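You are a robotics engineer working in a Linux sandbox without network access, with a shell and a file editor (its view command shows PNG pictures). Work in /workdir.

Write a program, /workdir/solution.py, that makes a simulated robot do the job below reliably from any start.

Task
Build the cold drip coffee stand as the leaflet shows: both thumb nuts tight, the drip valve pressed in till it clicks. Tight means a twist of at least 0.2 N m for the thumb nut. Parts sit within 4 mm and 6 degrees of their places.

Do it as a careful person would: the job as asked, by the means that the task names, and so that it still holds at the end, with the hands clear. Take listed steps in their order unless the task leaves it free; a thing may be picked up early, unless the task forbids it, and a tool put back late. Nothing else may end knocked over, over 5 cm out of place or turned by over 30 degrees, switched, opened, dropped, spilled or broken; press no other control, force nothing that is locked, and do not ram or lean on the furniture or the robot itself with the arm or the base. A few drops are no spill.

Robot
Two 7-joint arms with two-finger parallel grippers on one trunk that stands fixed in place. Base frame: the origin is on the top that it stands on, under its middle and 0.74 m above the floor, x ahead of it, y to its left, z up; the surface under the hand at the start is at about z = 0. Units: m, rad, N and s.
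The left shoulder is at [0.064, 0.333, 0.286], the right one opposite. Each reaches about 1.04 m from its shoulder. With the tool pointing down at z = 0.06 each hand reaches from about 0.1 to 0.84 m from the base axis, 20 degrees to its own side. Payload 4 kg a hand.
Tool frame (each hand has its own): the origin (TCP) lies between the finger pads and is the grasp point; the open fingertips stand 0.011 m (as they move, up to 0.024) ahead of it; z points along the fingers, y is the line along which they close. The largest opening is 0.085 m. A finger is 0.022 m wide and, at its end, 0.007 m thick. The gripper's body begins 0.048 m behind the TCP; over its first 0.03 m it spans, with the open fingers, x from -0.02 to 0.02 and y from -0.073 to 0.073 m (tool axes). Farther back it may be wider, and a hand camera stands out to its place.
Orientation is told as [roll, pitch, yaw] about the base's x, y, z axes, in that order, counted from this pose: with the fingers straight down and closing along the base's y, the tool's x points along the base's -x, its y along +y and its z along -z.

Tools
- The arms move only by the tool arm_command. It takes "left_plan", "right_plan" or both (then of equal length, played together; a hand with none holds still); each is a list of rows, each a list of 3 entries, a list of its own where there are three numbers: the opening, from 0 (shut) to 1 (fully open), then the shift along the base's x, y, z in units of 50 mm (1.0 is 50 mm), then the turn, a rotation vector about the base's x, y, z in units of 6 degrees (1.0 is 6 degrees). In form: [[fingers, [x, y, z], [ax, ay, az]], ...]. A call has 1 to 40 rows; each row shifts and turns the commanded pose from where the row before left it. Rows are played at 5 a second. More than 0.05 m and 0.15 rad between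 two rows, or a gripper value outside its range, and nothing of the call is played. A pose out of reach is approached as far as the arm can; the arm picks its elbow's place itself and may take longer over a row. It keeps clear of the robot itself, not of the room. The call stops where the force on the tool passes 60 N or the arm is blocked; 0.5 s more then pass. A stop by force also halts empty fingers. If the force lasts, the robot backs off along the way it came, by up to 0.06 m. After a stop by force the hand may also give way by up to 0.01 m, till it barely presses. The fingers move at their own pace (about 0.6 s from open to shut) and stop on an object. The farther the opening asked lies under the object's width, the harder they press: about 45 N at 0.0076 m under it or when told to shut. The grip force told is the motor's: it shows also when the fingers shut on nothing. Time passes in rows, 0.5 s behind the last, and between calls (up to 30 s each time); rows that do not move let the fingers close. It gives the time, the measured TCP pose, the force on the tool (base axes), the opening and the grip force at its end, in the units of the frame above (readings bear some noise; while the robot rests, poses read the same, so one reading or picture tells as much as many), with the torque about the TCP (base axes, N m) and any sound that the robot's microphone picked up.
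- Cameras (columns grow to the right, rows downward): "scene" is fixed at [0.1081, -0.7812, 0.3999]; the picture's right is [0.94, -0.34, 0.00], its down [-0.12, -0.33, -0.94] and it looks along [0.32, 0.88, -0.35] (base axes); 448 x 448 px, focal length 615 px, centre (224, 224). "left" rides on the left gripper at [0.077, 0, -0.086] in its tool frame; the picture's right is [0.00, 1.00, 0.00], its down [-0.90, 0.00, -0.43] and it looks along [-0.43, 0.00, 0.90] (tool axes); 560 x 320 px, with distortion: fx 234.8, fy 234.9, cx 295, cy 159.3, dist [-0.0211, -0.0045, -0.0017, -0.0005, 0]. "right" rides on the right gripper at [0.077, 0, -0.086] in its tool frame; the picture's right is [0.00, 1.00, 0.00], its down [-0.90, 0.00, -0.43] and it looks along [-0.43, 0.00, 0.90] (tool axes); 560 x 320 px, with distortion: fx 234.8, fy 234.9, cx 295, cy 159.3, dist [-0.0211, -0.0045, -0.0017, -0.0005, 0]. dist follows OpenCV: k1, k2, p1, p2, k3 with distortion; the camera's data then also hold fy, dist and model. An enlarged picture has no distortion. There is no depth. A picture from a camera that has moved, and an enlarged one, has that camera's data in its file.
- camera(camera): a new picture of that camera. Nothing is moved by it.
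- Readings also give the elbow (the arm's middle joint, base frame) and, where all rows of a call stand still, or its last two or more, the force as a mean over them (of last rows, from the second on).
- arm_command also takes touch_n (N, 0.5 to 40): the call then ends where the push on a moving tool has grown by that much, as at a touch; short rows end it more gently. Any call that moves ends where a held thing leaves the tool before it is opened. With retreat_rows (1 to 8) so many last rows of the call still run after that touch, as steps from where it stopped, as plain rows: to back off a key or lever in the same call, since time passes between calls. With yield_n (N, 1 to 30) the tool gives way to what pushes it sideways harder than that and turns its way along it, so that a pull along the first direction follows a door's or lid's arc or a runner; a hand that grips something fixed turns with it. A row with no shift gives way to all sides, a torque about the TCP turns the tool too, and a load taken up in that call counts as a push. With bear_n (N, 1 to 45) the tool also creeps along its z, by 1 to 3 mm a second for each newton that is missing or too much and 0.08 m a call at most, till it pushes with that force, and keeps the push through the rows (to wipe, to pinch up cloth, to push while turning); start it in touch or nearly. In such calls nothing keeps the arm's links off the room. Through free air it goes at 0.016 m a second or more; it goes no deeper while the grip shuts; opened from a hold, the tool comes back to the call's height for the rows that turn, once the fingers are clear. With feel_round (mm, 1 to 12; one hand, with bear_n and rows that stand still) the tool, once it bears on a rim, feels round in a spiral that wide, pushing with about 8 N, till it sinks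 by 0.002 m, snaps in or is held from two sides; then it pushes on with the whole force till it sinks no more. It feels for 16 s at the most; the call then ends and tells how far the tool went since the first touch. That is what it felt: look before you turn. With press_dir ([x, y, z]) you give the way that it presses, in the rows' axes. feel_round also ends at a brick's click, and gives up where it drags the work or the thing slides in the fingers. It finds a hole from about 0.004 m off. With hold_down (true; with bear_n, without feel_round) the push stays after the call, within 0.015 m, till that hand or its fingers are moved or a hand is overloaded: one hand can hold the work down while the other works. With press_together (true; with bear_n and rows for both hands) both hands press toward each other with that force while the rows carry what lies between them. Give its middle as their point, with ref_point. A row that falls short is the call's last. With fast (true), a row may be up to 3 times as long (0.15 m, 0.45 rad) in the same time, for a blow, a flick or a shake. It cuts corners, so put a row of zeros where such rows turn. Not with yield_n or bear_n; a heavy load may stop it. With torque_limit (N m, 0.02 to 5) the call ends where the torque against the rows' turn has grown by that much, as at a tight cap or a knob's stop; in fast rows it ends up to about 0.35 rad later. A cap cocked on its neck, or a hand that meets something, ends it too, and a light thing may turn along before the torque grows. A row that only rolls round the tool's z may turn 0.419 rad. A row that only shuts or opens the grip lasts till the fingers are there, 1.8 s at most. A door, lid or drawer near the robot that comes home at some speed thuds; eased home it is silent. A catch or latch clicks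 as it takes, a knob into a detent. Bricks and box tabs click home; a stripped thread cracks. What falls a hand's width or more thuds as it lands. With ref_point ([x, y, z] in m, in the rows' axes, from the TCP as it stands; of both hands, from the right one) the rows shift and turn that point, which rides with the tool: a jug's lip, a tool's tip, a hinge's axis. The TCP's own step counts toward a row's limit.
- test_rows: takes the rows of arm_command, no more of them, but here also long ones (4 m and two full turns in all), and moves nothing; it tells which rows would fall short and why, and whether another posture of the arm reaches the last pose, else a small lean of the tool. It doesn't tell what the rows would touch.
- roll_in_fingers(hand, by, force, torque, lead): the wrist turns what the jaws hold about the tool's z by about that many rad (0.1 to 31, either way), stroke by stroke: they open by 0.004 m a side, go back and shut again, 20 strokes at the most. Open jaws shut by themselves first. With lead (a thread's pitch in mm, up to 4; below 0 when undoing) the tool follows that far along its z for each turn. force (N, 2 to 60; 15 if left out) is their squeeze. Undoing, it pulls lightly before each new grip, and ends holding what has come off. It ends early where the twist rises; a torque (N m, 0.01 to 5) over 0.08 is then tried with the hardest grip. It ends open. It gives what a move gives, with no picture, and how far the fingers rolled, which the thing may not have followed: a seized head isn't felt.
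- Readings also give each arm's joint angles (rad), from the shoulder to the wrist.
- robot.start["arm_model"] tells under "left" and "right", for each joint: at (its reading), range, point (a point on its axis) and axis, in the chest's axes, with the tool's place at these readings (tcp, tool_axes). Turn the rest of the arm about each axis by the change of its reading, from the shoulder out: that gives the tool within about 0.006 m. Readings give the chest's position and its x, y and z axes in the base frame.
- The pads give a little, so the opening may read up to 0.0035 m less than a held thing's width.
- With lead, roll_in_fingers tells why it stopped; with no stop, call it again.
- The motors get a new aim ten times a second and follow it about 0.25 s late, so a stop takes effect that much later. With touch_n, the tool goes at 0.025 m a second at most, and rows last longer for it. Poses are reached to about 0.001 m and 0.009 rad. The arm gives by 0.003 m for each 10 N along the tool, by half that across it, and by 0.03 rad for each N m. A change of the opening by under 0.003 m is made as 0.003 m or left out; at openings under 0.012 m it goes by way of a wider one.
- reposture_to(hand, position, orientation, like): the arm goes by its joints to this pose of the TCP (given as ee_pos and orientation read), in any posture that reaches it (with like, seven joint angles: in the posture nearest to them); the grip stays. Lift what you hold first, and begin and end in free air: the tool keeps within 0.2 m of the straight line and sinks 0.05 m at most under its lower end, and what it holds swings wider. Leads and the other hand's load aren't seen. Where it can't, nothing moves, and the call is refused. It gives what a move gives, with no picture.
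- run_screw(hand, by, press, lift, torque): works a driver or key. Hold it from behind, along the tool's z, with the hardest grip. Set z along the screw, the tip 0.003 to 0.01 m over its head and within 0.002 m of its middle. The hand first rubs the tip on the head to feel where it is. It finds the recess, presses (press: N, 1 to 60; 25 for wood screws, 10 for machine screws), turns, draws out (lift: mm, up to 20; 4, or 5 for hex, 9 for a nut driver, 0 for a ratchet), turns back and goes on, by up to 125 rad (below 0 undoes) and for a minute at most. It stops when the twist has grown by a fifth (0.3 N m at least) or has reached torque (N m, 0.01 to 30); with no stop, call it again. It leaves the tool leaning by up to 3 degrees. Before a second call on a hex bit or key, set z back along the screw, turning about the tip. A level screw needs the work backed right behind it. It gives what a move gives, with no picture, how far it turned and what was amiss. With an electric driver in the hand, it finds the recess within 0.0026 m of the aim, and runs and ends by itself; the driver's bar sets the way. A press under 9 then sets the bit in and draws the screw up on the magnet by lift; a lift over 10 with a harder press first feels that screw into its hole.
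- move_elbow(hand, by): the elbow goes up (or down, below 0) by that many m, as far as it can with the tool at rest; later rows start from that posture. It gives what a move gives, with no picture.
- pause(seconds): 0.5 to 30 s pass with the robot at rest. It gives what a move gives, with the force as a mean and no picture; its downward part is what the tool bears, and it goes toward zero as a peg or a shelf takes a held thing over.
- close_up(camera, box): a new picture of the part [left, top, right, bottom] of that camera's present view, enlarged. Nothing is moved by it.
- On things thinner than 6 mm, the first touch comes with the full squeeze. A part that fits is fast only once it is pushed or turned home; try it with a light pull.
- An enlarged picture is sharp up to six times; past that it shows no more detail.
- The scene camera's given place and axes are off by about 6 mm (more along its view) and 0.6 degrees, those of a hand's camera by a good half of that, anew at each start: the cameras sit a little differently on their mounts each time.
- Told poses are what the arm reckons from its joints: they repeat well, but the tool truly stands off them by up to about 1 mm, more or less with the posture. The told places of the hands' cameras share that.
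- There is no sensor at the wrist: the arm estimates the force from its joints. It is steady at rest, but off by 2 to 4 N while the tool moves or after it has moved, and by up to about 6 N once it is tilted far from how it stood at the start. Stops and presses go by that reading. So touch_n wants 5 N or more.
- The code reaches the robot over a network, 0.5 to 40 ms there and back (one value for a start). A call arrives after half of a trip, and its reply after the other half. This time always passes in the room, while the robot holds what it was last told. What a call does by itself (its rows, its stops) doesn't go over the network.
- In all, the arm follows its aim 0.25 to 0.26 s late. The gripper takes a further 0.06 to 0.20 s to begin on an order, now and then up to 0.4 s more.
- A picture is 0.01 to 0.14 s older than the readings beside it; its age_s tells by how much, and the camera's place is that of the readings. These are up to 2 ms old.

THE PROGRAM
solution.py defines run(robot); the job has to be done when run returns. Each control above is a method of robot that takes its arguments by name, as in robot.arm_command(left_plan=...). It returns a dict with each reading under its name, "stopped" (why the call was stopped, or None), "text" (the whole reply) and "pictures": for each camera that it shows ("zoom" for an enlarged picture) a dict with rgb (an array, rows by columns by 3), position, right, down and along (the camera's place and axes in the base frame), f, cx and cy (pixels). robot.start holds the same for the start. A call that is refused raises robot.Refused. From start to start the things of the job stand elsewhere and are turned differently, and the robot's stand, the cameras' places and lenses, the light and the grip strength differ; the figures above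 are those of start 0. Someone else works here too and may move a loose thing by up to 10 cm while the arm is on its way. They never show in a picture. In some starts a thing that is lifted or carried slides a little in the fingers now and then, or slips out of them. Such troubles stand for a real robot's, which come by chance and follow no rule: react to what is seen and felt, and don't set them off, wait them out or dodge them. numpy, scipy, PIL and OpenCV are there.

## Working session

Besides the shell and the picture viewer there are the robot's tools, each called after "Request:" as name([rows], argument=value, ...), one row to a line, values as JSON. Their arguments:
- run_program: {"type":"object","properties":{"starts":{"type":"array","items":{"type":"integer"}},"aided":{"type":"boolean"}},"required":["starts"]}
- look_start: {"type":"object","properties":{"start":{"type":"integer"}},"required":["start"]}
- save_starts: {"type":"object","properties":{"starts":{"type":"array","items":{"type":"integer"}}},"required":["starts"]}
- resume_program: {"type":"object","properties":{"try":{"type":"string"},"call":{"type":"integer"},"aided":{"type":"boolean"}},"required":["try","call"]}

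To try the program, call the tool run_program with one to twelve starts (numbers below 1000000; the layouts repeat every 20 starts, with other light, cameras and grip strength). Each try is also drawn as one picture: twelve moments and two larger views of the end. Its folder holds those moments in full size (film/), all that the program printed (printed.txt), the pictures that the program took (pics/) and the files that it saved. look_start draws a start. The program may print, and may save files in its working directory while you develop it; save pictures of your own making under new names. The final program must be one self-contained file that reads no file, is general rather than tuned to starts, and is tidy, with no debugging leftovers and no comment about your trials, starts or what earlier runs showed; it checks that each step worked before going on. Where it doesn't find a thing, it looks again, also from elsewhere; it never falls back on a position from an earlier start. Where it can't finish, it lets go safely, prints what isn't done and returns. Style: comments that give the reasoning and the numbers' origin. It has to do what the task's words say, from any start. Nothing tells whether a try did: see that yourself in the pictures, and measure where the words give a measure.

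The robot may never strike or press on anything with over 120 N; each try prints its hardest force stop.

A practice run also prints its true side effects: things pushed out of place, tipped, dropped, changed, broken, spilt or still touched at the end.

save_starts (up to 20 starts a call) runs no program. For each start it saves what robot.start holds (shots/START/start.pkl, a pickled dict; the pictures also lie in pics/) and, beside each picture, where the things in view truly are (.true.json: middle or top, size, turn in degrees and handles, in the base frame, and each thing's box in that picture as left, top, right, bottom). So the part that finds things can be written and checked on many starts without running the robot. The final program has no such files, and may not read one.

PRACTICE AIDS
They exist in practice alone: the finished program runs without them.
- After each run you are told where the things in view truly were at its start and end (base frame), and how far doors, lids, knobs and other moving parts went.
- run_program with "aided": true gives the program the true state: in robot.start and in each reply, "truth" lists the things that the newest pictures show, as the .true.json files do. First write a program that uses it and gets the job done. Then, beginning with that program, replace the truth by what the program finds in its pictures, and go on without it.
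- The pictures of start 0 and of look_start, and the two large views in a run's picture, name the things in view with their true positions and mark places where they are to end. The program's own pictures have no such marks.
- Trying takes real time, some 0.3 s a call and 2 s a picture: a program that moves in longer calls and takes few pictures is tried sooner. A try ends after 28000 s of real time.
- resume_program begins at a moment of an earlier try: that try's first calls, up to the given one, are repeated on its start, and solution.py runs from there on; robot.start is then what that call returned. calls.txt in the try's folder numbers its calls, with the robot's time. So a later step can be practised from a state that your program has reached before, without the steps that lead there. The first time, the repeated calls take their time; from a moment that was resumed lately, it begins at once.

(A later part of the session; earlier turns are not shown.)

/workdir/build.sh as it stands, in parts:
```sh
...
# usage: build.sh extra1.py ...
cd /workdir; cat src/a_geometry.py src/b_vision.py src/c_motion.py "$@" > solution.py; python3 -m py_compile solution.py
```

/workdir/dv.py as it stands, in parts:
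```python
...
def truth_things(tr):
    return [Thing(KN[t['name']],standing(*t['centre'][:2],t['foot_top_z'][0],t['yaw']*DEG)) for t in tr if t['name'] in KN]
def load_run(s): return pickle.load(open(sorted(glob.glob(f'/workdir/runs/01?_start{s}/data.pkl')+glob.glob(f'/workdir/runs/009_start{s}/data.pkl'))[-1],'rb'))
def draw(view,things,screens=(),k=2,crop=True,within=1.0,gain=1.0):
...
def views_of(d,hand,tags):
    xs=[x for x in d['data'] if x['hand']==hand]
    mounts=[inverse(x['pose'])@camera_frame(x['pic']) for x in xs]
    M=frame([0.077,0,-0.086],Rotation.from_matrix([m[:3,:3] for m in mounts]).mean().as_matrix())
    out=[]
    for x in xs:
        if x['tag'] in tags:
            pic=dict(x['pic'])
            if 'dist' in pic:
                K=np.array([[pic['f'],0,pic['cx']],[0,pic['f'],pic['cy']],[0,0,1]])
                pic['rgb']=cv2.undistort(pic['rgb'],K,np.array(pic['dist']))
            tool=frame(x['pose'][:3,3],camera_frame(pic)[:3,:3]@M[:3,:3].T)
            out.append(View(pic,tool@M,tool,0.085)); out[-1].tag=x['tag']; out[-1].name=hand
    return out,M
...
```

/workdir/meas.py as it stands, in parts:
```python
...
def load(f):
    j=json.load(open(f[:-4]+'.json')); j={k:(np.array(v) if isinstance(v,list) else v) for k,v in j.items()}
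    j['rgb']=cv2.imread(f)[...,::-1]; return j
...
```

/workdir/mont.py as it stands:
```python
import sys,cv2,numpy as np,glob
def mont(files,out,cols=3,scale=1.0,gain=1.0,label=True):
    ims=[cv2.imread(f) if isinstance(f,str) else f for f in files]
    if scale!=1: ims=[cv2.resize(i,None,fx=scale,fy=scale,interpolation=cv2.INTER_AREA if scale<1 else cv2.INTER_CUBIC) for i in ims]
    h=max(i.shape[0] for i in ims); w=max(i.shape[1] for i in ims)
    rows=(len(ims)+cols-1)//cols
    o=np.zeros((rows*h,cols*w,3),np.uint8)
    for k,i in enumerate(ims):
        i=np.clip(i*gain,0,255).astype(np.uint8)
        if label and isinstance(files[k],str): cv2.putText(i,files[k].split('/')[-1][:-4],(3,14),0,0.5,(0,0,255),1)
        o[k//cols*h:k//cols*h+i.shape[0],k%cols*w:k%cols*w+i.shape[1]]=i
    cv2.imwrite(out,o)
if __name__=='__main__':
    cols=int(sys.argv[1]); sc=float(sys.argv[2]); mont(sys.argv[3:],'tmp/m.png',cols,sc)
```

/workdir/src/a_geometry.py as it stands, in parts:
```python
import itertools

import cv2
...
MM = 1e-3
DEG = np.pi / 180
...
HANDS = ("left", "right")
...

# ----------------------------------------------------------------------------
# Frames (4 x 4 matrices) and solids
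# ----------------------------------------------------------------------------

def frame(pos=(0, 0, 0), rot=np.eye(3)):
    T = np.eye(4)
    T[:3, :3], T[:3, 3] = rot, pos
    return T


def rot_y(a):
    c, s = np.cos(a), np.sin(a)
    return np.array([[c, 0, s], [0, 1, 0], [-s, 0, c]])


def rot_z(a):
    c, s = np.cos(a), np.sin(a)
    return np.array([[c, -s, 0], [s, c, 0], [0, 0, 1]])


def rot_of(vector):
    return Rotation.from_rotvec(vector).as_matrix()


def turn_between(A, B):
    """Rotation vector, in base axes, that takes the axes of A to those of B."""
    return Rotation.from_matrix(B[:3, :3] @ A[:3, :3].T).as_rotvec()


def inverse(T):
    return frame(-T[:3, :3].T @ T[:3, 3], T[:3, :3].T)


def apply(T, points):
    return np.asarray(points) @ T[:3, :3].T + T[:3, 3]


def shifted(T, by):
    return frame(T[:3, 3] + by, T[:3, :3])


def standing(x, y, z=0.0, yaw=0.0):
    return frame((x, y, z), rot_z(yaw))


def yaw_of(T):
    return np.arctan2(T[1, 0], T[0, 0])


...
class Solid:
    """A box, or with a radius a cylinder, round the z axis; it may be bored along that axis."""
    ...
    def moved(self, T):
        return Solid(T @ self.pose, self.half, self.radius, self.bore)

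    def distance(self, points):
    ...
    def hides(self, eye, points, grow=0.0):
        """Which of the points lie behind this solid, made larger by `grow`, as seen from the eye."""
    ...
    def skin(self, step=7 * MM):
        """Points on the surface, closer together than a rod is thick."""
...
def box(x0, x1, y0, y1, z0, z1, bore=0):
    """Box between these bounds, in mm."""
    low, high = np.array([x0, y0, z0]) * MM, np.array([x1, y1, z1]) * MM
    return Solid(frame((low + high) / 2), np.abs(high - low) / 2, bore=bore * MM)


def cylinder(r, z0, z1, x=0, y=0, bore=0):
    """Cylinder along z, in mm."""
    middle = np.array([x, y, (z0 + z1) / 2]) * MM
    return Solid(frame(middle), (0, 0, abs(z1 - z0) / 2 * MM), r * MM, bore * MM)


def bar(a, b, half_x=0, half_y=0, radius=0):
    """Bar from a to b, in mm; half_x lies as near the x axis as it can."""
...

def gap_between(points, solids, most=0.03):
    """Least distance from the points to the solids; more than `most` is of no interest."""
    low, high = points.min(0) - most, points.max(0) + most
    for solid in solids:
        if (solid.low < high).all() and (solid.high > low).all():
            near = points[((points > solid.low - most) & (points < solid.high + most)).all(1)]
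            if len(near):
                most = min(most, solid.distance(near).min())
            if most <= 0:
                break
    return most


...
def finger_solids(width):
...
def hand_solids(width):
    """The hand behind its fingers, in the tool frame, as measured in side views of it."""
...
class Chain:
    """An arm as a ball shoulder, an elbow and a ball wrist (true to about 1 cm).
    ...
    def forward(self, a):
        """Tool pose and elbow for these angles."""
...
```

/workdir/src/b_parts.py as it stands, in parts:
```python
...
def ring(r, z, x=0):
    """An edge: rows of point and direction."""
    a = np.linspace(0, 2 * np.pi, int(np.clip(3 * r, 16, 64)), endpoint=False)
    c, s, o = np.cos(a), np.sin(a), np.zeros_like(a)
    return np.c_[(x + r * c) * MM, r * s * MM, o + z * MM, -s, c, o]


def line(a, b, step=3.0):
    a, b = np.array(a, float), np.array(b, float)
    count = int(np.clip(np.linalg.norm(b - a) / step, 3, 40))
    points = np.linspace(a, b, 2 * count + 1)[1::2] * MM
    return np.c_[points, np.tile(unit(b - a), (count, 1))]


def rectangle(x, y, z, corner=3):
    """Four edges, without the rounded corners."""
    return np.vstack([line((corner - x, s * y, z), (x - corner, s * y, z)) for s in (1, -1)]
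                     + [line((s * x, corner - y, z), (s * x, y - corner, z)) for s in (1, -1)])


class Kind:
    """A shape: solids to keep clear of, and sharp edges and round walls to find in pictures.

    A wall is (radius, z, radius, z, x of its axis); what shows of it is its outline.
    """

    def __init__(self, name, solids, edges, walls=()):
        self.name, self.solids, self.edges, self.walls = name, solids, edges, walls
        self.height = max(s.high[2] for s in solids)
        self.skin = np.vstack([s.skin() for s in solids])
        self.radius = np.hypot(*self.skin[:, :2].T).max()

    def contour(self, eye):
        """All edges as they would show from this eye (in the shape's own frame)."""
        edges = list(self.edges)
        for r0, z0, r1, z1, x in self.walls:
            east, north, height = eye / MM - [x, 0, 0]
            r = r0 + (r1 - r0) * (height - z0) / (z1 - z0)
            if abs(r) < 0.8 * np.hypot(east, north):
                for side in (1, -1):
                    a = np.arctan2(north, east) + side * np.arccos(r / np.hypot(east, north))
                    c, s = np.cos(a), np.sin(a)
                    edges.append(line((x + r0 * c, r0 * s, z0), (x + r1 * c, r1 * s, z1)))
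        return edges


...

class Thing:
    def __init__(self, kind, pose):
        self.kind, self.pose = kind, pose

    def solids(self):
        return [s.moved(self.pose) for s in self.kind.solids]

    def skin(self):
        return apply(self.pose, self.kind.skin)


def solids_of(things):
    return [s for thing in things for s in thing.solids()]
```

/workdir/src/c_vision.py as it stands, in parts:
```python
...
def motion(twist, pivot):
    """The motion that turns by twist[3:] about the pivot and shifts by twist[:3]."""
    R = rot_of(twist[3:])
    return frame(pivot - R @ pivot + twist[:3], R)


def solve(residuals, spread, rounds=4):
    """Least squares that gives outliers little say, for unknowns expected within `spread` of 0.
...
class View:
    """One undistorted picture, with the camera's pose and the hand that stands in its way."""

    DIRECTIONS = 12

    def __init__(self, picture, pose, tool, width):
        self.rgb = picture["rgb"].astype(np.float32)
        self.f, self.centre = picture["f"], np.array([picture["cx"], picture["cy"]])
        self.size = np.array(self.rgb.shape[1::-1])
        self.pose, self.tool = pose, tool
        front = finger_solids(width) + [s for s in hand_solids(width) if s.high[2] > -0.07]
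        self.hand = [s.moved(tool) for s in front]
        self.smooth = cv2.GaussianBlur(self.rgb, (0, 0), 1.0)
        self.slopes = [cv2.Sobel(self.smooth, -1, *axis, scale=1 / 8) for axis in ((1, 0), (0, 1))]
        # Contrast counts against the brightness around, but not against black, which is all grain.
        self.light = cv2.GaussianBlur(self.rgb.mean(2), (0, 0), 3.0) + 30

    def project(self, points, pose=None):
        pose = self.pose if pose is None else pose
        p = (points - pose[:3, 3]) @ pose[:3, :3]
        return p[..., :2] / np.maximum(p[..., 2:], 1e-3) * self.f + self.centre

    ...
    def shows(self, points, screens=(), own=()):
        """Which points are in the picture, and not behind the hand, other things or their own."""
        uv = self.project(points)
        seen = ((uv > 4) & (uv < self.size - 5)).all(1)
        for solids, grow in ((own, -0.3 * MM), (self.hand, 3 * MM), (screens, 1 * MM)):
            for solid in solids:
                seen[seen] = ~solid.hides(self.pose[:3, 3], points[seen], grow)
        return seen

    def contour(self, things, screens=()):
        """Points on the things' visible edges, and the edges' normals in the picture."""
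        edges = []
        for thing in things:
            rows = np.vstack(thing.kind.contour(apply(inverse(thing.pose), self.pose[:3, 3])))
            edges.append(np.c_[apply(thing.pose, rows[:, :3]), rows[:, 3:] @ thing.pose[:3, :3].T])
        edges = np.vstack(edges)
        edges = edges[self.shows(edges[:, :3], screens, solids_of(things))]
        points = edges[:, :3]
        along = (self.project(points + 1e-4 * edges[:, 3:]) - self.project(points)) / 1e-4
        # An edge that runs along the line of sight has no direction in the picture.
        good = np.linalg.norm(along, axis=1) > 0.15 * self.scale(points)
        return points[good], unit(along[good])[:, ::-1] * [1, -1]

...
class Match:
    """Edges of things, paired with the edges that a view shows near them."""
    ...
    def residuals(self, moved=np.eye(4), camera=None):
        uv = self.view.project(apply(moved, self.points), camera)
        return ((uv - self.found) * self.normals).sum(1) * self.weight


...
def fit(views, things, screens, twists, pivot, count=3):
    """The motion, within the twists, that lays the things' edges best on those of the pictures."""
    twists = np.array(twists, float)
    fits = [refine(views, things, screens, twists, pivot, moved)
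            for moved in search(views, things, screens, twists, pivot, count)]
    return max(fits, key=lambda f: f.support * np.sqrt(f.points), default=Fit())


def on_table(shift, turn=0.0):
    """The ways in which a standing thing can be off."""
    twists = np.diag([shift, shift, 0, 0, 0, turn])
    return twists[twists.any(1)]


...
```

View /workdir/tmp/m.png

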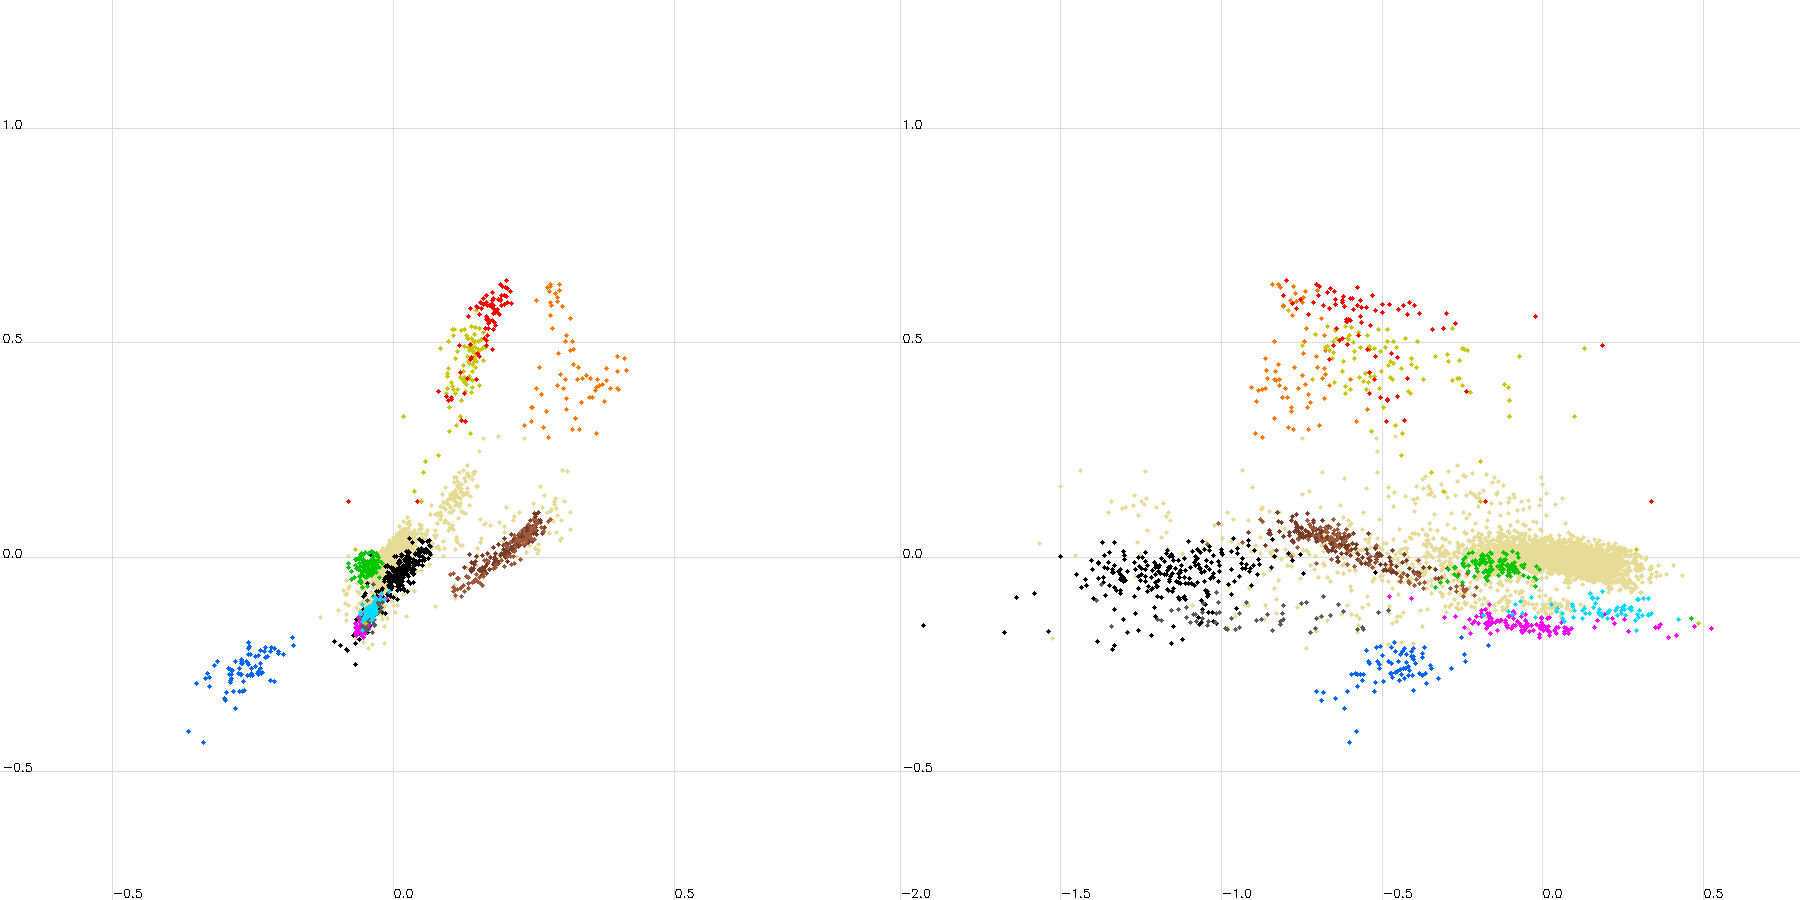

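```bash
cd /workdir && python3 - <<'E'
s=open('src/b_parts.py').read()
a=s.index('class Kind:'); b=s.index('class Thing:')
new='''# Colours against the table's, as ranges of log ratios: lightness, redness, yellowness.
WOOD = (-1.4, 0.0), (0.12, 0.32), (-0.14, 0.17)
BRASS = (-1.0, 0.5), (-0.22, -0.02), (0.22, 0.8)
ORANGE = (-1.2, -0.3), (-0.03, 0.28), (0.26, 0.75)
BLUE = (-1.0, 0.0), (-0.28, -0.06), (-0.5, -0.16)
BLACK = (-3.0, -0.6), (-0.05, 0.09), (-0.28, 0.06)
WHITE = (-0.15, 0.7), (-0.01, 0.06), (-0.2, -0.09)
STEEL = (-0.5, 0.6), (-0.01, 0.07), (-0.25, -0.1)
GLASS = (-0.45, -0.08), (-0.09, -0.035), (-0.08, 0.02)


class Kind:
    """A shape: solids to keep clear of, and sharp edges and round walls to find in pictures.

    A wall is (radius, z, radius, z, x of its axis); what shows of it is its outline.
    `slices` are the heights at which its cross-section is sought by its colour, and
    `rest` is how high it stands over the table as the kit is laid out.
    """

    def __init__(self, name, solids, edges, walls, colour, slices, rest=0, is_round=True):
        self.name, self.solids, self.edges, self.walls = name, solids, edges, walls
        self.colour, self.slices, self.rest = colour, np.array(slices) * MM, rest * MM
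        self.round = is_round
        self.height = max(s.high[2] for s in solids)
        self.skin = np.vstack([s.skin() for s in solids])
        self.radius = np.hypot(*self.skin[:, :2].T).max()

    def contour(self, eye):
        """All edges as they would show from this eye (in the shape's own frame)."""
        edges = list(self.edges)
        for r0, z0, r1, z1, x in self.walls:
            east, north, height = eye / MM - [x, 0, 0]
            r = r0 + (r1 - r0) * (height - z0) / (z1 - z0)
            if abs(r) < 0.8 * np.hypot(east, north):
                for side in (1, -1):
                    a = np.arctan2(north, east) + side * np.arccos(r / np.hypot(east, north))
                    c, s = np.cos(a), np.sin(a)
                    edges.append(line((x + r0 * c, r0 * s, z0), (x + r1 * c, r1 * s, z1)))
        return edges


RODS, ROD_TOP = (70, -70), 264
PLATE_TOP, RECESS_FLOOR = 19, 15

BASE = Kind("base",
            [box(-95, 95, -55, 55, 4, PLATE_TOP), box(-92, 92, -52, 52, 0, 4)]
            + [cylinder(4, PLATE_TOP, 246, x) for x in RODS]
            + [cylinder(3.6, 246, ROD_TOP - 0.6, x) for x in RODS],
            [rectangle(95.1, 55.1, PLATE_TOP), rectangle(95, 55, 4), ring(31.2, PLATE_TOP)]
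            + [ring(3.4, ROD_TOP - 0.7, x) for x in RODS],
            [(3.85, PLATE_TOP, 3.85, ROD_TOP - 1, x) for x in RODS], WOOD, [17], is_round=False)


def sleeve(name, length):
    return Kind(name, [cylinder(9.5, 0, length)], [ring(9.5, 0), ring(9.5, length)],
                [(9.5, 0, 9.5, length, 0)], BLACK, [10, length / 2, length - 3], rest=10)


def beaker(name, height, colour):
    return Kind(name,
                [cylinder(19.5, 0, 13.5), cylinder(27.5, 13.5, 17), cylinder(27.5, 17, height, bore=24)],
                [ring(19.5, 0), ring(27.5, 13.5), ring(27.5, height), ring(24, height)],
                [(19.5, 0, 19.5, 13.5, 0), (27.5, 13.5, 27.5, height, 0)], colour, [20, height - 5])


def lid(name, hole, colour):
    return Kind(name, [cylinder(21, 0, 7), cylinder(27.5, 7, 15, bore=hole)],
                [ring(27.5, 7), ring(27.5, 15), ring(hole + 3, 15)], [(27.5, 7, 27.5, 15, 0)],
                colour, [13])


LONG, SHORT = sleeve("long sleeve", 120), sleeve("short sleeve", 85)
CUP, TANK = beaker("grounds cup", 68, ORANGE), beaker("water tank", 101, BLUE)
CUP_LID, TANK_LID = lid("cup lid", 8, BLACK), lid("tank lid", 5, WHITE)
SHELF = Kind("shelf", [box(-88, 88, -28, 28, 0, 10, bore=21)],
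             [rectangle(88, 28, 10), rectangle(88, 28, 0), ring(21.5, 10)]
             + [ring(5.5, 10, x) for x in RODS], [], WOOD, [9], rest=12, is_round=False)
JUG = Kind("jug",
           [cylinder(29, 0, 57), cylinder(24, 57, 68), cylinder(20.5, 68, 88), cylinder(24, 88, 92, bore=21)],
           [ring(29, 0), ring(29, 57), ring(24, 92)],
           [(29, 0, 29, 57, 0), (29, 57, 20.5, 77, 0), (20.5, 77, 24, 92, 0)], GLASS, [10, 50])
FILTER = Kind("filter", [cylinder(23, 0, 2), cylinder(2, 2, 33), cylinder(6, 33, 45)],
              [ring(23, 1), ring(6, 33), ring(6, 44.5)], [(2, 2, 2, 33, 0), (6, 33, 6, 44.5, 0)],
              STEEL, [1])
NUT = Kind("thumb nut", [cylinder(9, 0, 4), cylinder(13.5, 4, 14, bore=4)],
           [ring(13.5, 4), ring(13.5, 14), ring(4.5, 14)], [(13.5, 4, 13.5, 14, 0)], BRASS, [11])
VALVE = Kind("drip valve", [cylinder(4, 0, 108), cylinder(11, 108, 122)],
             [ring(11, 108), ring(11, 121.5)], [(4, 10, 4, 108, 0), (11, 108, 11, 121.5, 0)],
             BRASS, [45, 80, 115], rest=5)
# The leaflet is an A3 board that leans back (toward +y) against a stay.
LEAFLET = Kind("leaflet", [bar((0, 3, 0), (0, 143, 262), 210, 3), box(-210, 210, 0, 193, 0, 2)],
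               [line((-210, 0, 2), (210, 0, 2))]
               + [line((x, 0, 2), (x, 140, 264)) for x in (210, -210)], [], WHITE, [1], is_round=False)


'''
open('src/b_parts.py','w').write(s[:a]+new+s[b:])

s=open('src/c_vision.py').read()
s=s.replace('''    def __init__(self, picture, pose, tool, width):''','''    def __init__(self, picture, pose, robot_solids):''')
s=s.replace('''        self.pose, self.tool = pose, tool
        front = finger_solids(width) + [s for s in hand_solids(width) if s.high[2] > -0.07]
        self.hand = [s.moved(tool) for s in front]
''','''        self.pose, self.robot = pose, robot_solids
''')
s=s.replace("(self.hand, 3 * MM)","(self.robot, 3 * MM)")
s=s.replace('''and the hand that stands in its way''','''and what of the robot stands in its way''')
s=s.replace('''    def contour(self, things, screens=()):''','''    @functools.cached_property
    def colours(self):
        """Per pixel: lightness, redness and yellowness against the table's, and 1 if not the robot."""
        v, u = np.mgrid[2:self.size[1]:4, 2:self.size[0]:4].reshape(2, -1)
        rays = np.c_[(np.c_[u, v] - self.centre) / self.f, np.ones(len(u))] @ self.pose[:3, :3].T
        ends = self.pose[:3, 3] + rays * (self.pose[2, 3] / np.maximum(-rays[:, 2:], 0.1))
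        free = ~np.any([s.hides(self.pose[:3, 3], ends, 5 * MM) for s in self.robot], axis=0)
        table = free & (TABLE.distance(ends) < 1 * MM)
        logs = np.log(self.smooth + 8)
        logs -= np.median(logs[v, u][table if table.sum() > 50 else free], axis=0)
        r, g, b = logs.transpose(2, 0, 1)
        free = cv2.resize(free.reshape(-1, len(set(u))).astype(np.float32), tuple(self.size))
        return [(r + g + b) / 3, r - 1.5 * g + 0.5 * b, g - b], (free > 0.99).astype(np.float32)

    def likeness(self, colour):
        """Per pixel, how well (0 to 1) it has this colour."""
        off = [np.maximum(np.maximum(low - value, value - high), 0) / soft
               for value, (low, high), soft in zip(self.colours[0], colour, (0.15, 0.02, 0.03))]
        return np.exp(-sum(o * o for o in off))

    def contour(self, things, screens=()):''')
s+='''

# ----------------------------------------------------------------------------
# Seeking things all over the table
# ----------------------------------------------------------------------------

CELL = 2.5 * MM
GROUND = np.mgrid[TABLE.low[0]:TABLE.high[0]:CELL, TABLE.low[1]:TABLE.high[1]:CELL].transpose(1, 2, 0)


def with_height(xy, z):
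    return np.concatenate([xy, np.full((*xy.shape[:-1], 1), z)], axis=-1)


def colour_map(views, colour, z):
    """Over the table, at height z: summed likeness to the colour, and the summed weights."""
    total = np.zeros((*GROUND.shape[:2], 2), np.float32)
    for view in views:
        free = view.colours[1]
        layers = np.dstack([view.likeness(colour) * free, free])
        uv = view.project(with_height(GROUND, z)).astype(np.float32)
        total += cv2.remap(layers, uv, None, cv2.INTER_LINEAR) * np.float32(view.f / 400)
    return total


def spots(views, kind, rest, taken, count):
    """Poses at which the colours are most like the kind's cross-sections, and not like them around."""
    n = int((kind.radius + 0.02) / CELL)
    patch = np.mgrid[-n:n + 1, -n:n + 1].transpose(1, 2, 0) * CELL
    maps = [colour_map(views, kind.colour, rest + z) for z in kind.slices]
    yaws = np.arange(-135, -44, 4) if kind is LEAFLET else [0] if kind.round else np.arange(0, 180, 6)
    scores = []
    for yaw in np.array(yaws) * DEG:
        score = 0
        for z, layers in zip(kind.slices, maps):
            points = with_height(patch, z) @ rot_z(yaw)
            solids = [s for s in kind.solids if s.low[2] < z < s.high[2]]
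            depth = np.min([Solid(s.pose, s.half, s.radius).distance(points) for s in solids], axis=0)
            for mask, sign in ((depth < -0.5 * MM, 1), ((depth > 3 * MM) & (depth < 14 * MM), -1)):
                mean = cv2.filter2D(layers, -1, (mask / mask.sum()).astype(np.float32))
                score = score + sign * mean[..., 0] / (mean[..., 1] + 0.2)
        scores.append(score / len(maps))
    best, score = np.argmax(scores, axis=0), np.max(scores, axis=0)
    for solid in taken:
        score[solid.distance(with_height(GROUND, rest + kind.slices[0])) < 3 * MM] = 0
    peaks = np.argwhere((score == ndimage.maximum_filter(score, 9)) & (score > 0.08))
    peaks = sorted(map(tuple, peaks), key=lambda k: -score[k])[:count]
    return [(standing(*GROUND[k], rest, yaws[best[k]] * DEG), score[k]) for k in peaks]
'''
open('src/c_vision.py','w').write(s)
s=open('src/a_geometry.py').read()
s=s.replace("import itertools\n","import functools\nimport itertools\n")
s=s.replace('''def gap_between(''','''TABLE = box(20, 740, -660, 760, -30, 0)      # as far as things may stand on it


def gap_between(''')
open('src/a_geometry.py','w').write(s)
s=open('dv.py').read()
s=s.replace("out.append(View(pic,tool@M,tool,0.085));","out.append(View(pic,tool@M,robot_solids(hand,tool,x['angles'])));")
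s+='''
_st=pickle.load(open('/workdir/shots/0/start.pkl','rb'))
CH={h:Chain(_st,h) for h in HANDS}
def robot_solids(hand,tool,angles,width=0.085):
    front=[s.moved(tool) for s in finger_solids(width)+[s for s in hand_solids(width) if s.high[2]>-0.07]]
    c=CH[hand]; el=c.forward(angles)[1]; wr=tool[:3,3]-c.hand*tool[:3,2]
    return front+[bar(c.shoulder/MM,el/MM,radius=55),bar(el/MM,wr/MM,radius=50),cylinder(52,0,335,60,330),cylinder(52,0,335,60,-330),cylinder(50,0,135)]
def calibrate(views,base,screens):
    ms=[]
    for v in views:
        f=fit([v],[base],screens,np.vstack([on_table(8*MM,2*DEG),[0,0,5*MM,0,0,0]]),base.pose[:3,3])
        ms.append(Match(v,[Thing(base.kind,f.moved@base.pose)],screens,0.8*MM))
        ms[-1].points=apply(inverse(f.moved),ms[-1].points)
    n=len(views); c=base.pose[:3,3]
    def res(p):
        E=motion(p[:6],np.zeros(3)); B=motion(np.array([p[6],p[7],0,0,0,p[8]]),c)
        return np.concatenate([m.residuals(motion(np.r_[p[9+3*i:12+3*i],0,0,0],c)@B,m.view.pose@E) for i,m in enumerate(ms)])
    p,err=solve(res,np.r_[[3*MM]*3,[0.35*DEG]*3,10*MM,10*MM,3*DEG,[0.15*MM]*(3*n)],8)
    return p,err,ms,res(p)
def calibrated(s,tags=('wide','zoom','cal')):
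    import os
    d=load_run(s); th=truth_things(d['truth']); out=[]
    fn=f'/workdir/tmp/cal_{s}.pkl'; E=pickle.load(open(fn,'rb')) if os.path.exists(fn) else {}
    for hand in HANDS:
        if hand not in E: E[hand]=motion(calibrate(views_of(d,hand,('cal',))[0],th[0],solids_of(th[1:]))[0][:6],np.zeros(3))
        vs=views_of(d,hand,tags)[0]
        for v in vs: v.pose=v.pose@E[hand]
        out+=vs
    pickle.dump(E,open(fn,'wb'))
    return out,th
'''
open('dv.py','w').write(s)
E
cat > tmp/t_det.py <<'E'
exec(open('/workdir/dv.py').read())
for s in map(int,sys.argv[1:]):
    vs,th=calibrated(s,('wide','zoom'))
    print('start',s)
    for kind in (BASE,LEAFLET,SHELF,LONG,SHORT,TANK,CUP,VALVE,NUT,CUP_LID,TANK_LID,FILTER,JUG):
        t=time.time()
        sp=spots(vs,kind,kind.rest,[],5)
        txt=''
        for P,sc in sp:
            d=min([np.linalg.norm(P[:2,3]-o.pose[:2,3]) for o in th if o.kind is kind]+[9])
            txt+=f' [{sc:.2f} {"*%.0f"%(d/MM) if d<0.02 else "(%.2f,%.2f,%.0f)"%(P[0,3],P[1,3],yaw_of(P)/DEG)}]'
        print(f'  {kind.name:13s}{time.time()-t:4.1f}s',txt)
E
python3 tmp/t_det.py 24 33 29
```

```text
start 24
  base          1.1s  [0.80 *0] [0.42 (0.35,0.04,42)] [0.41 (0.18,0.27,90)] [0.39 (0.13,0.69,0)] [0.38 (0.30,0.28,90)]
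  leaflet       0.7s  [0.38 (0.56,-0.05,-87)] [0.38 (0.72,-0.04,-91)] [0.37 (0.67,0.07,-135)] [0.36 (0.69,-0.05,-87)] [0.36 (0.68,-0.06,-47)]
  shelf         0.7s  [0.72 *3] [0.70 *1] [0.47 (0.33,0.07,126)] [0.46 (0.29,0.38,90)] [0.45 (0.12,0.66,0)]
  long sleeve   0.2s  [0.64 *1] [0.55 *2] [0.43 (0.53,0.15,0)] [0.38 (0.50,0.20,0)] [0.38 (0.53,0.31,0)]
  short sleeve  0.2s  [0.65 *2] [0.58 (0.50,0.30,0)] [0.55 *1] [0.52 (0.52,0.25,0)] [0.35 (0.29,0.26,0)]
  water tank    0.1s  [0.56 *2] [0.26 (0.74,0.19,0)] [0.17 (0.56,0.64,0)] [0.15 (0.74,0.26,0)]
  grounds cup   0.1s  [0.46 (0.61,-0.41,0)] [0.44 *1] [0.15 (0.54,-0.17,0)]
  drip valve    0.2s  [0.50 *3] [0.37 (0.59,0.29,0)] [0.35 (0.53,0.50,0)] [0.34 (0.55,0.51,0)] [0.28 (0.57,0.28,0)]
  thumb nut     0.1s  [0.85 *2] [0.85 *1] [0.81 (0.58,-0.17,0)]
  cup lid       0.1s  [0.91 *2] [0.52 (0.56,0.66,0)] [0.44 (0.54,0.25,0)] [0.37 (0.54,0.14,0)] [0.36 (0.49,0.68,0)]
  tank lid      0.1s  [0.86 *1] [0.52 (0.50,0.03,0)] [0.45 (0.61,-0.10,0)] [0.39 (0.61,0.15,0)] [0.36 (0.74,0.14,0)]
  filter        0.1s  [0.88 *3] [0.71 (0.44,-0.34,0)] [0.46 (0.63,-0.62,0)] [0.42 (0.61,-0.10,0)] [0.41 (0.09,-0.60,0)]
  jug           0.1s  [0.43 *4] [0.40 (0.08,0.05,0)] [0.37 (0.66,0.19,0)] [0.33 (0.53,0.35,0)] [0.26 (0.74,0.20,0)]
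start 33
  base          1.1s  [0.82 *1] [0.39 (0.21,0.35,90)] [0.38 (0.34,0.35,90)] [0.37 (0.36,0.04,174)] [0.33 (0.26,0.29,0)]
  leaflet       0.7s  [0.42 (0.56,0.02,-91)] [0.41 (0.72,0.02,-91)] [0.36 (0.56,0.08,-91)] [0.36 (0.72,0.08,-87)] [0.34 (0.56,0.05,-91)]
  shelf         0.7s  [0.72 *3] [0.71 *4] [0.45 (0.31,0.08,84)] [0.44 (0.36,0.08,84)] [0.43 (0.60,-0.15,90)]
  long sleeve   0.2s  [0.55 *3] [0.53 *2] [0.39 (0.18,-0.53,0)] [0.37 (0.69,-0.54,0)] [0.36 (0.59,-0.00,0)]
  short sleeve  0.2s  [0.55 *4] [0.50 (0.18,-0.53,0)] [0.49 (0.49,0.36,0)] [0.49 (0.50,0.31,0)] [0.48 *4]
  water tank    0.1s  [0.51 *2] [0.32 (0.13,0.10,0)]
  grounds cup   0.1s  [0.47 *1] [0.10 (0.51,0.04,0)]
  drip valve    0.2s  [0.62 (0.27,0.49,0)] [0.56 *3] [0.37 (0.54,0.31,0)] [0.35 (0.52,0.30,0)] [0.31 (0.52,0.03,0)]
  thumb nut     0.1s  [0.84 *4] [0.80 *3] [0.30 (0.54,0.01,0)] [0.15 (0.14,-0.13,0)] [0.09 (0.51,0.04,0)]
  cup lid       0.1s  [0.87 *2] [0.71 (0.06,0.03,0)] [0.42 (0.11,-0.30,0)] [0.41 (0.52,0.32,0)] [0.33 (0.52,0.21,0)]
  tank lid      0.1s  [0.80 *1] [0.50 (0.58,-0.04,0)] [0.45 (0.66,-0.17,0)] [0.43 (0.44,-0.03,0)] [0.40 (0.70,0.20,0)]
  filter        0.1s  [0.83 *1] [0.72 (0.45,-0.33,0)] [0.39 (0.59,-0.04,0)] [0.37 (0.66,-0.17,0)] [0.35 (0.58,0.02,0)]
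  jug           0.1s  [0.29 *3] [0.23 (0.64,0.25,0)] [0.09 (0.70,0.26,0)] [0.08 (0.54,0.28,0)]
start 29
  base          1.1s  [0.88 *3] [0.40 (0.46,0.33,108)] [0.40 (0.33,0.29,102)] [0.37 (0.37,0.07,120)] [0.37 (0.39,0.37,18)]
  leaflet       0.7s  [0.42 (0.70,-0.02,-95)] [0.41 (0.58,-0.04,-87)] [0.39 (0.73,-0.02,-99)] [0.38 (0.58,-0.01,-87)] [0.38 (0.71,0.01,-95)]
  shelf         0.7s  [0.79 *5] [0.76 *3] [0.48 (0.32,0.38,108)] [0.48 (0.43,0.04,36)] [0.47 (0.41,0.09,36)]
  long sleeve   0.2s  [0.64 *3] [0.55 *3] [0.42 (0.56,0.24,0)] [0.40 (0.53,0.23,0)] [0.39 (0.55,0.29,0)]
  short sleeve  0.2s  [0.60 *3] [0.59 (0.54,0.38,0)] [0.57 *3] [0.57 (0.54,0.33,0)] [0.38 (0.42,-0.35,0)]
  water tank    0.1s  [0.63 *3]
  grounds cup   0.1s  [0.57 *2] [0.08 (0.39,-0.09,0)]
  drip valve    0.2s  [0.56 (0.41,0.46,0)] [0.46 *7] [0.31 (0.30,-0.11,0)] [0.29 (0.29,-0.12,0)] [0.24 (0.22,0.16,0)]
  thumb nut     0.1s  [0.82 *2] [0.67 *2] [0.52 (0.41,-0.09,0)] [0.29 (0.29,-0.10,0)] [0.18 (0.41,-0.19,0)]
  cup lid       0.1s  [0.89 *3] [0.57 (0.55,0.66,0)] [0.38 (0.45,0.32,0)] [0.38 (0.57,0.29,0)] [0.37 (0.05,0.02,0)]
  tank lid      0.1s  [0.87 *2] [0.63 (0.26,0.11,0)] [0.46 (0.61,-0.10,0)] [0.40 (0.71,0.15,0)] [0.39 (0.59,0.15,0)]
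  filter        0.1s  [0.83 *1] [0.66 (0.18,-0.19,0)] [0.52 (0.58,0.66,0)] [0.46 (0.63,-0.62,0)] [0.44 (0.62,0.66,0)]
  jug           0.1s  [0.52 *1] [0.41 (0.08,0.05,0)] [0.38 (0.65,0.20,0)] [0.22 (0.74,0.24,0)] [0.19 (0.72,0.66,0)]
```

```bash
cd /workdir && cat > tmp/t_leaf.py <<'E'
exec(open('/workdir/dv.py').read())
ims=[]
for s,c,yaw in ((29,(0.675,-0.034),-85),(39,(0.676,0.068),-92)):
    vs,th=calibrated(s,('wide',))
    L=Thing(LEAFLET,standing(*c,0,yaw*DEG)@frame((0,-0.0965,0)))
    for v in (vs[1],vs[3]): ims.append(draw(v,[L],solids_of(th),k=2,crop=False,within=3))
mont(ims,'tmp/m.png',2)
E
python3 tmp/t_leaf.py
```

```text
(no output)
```

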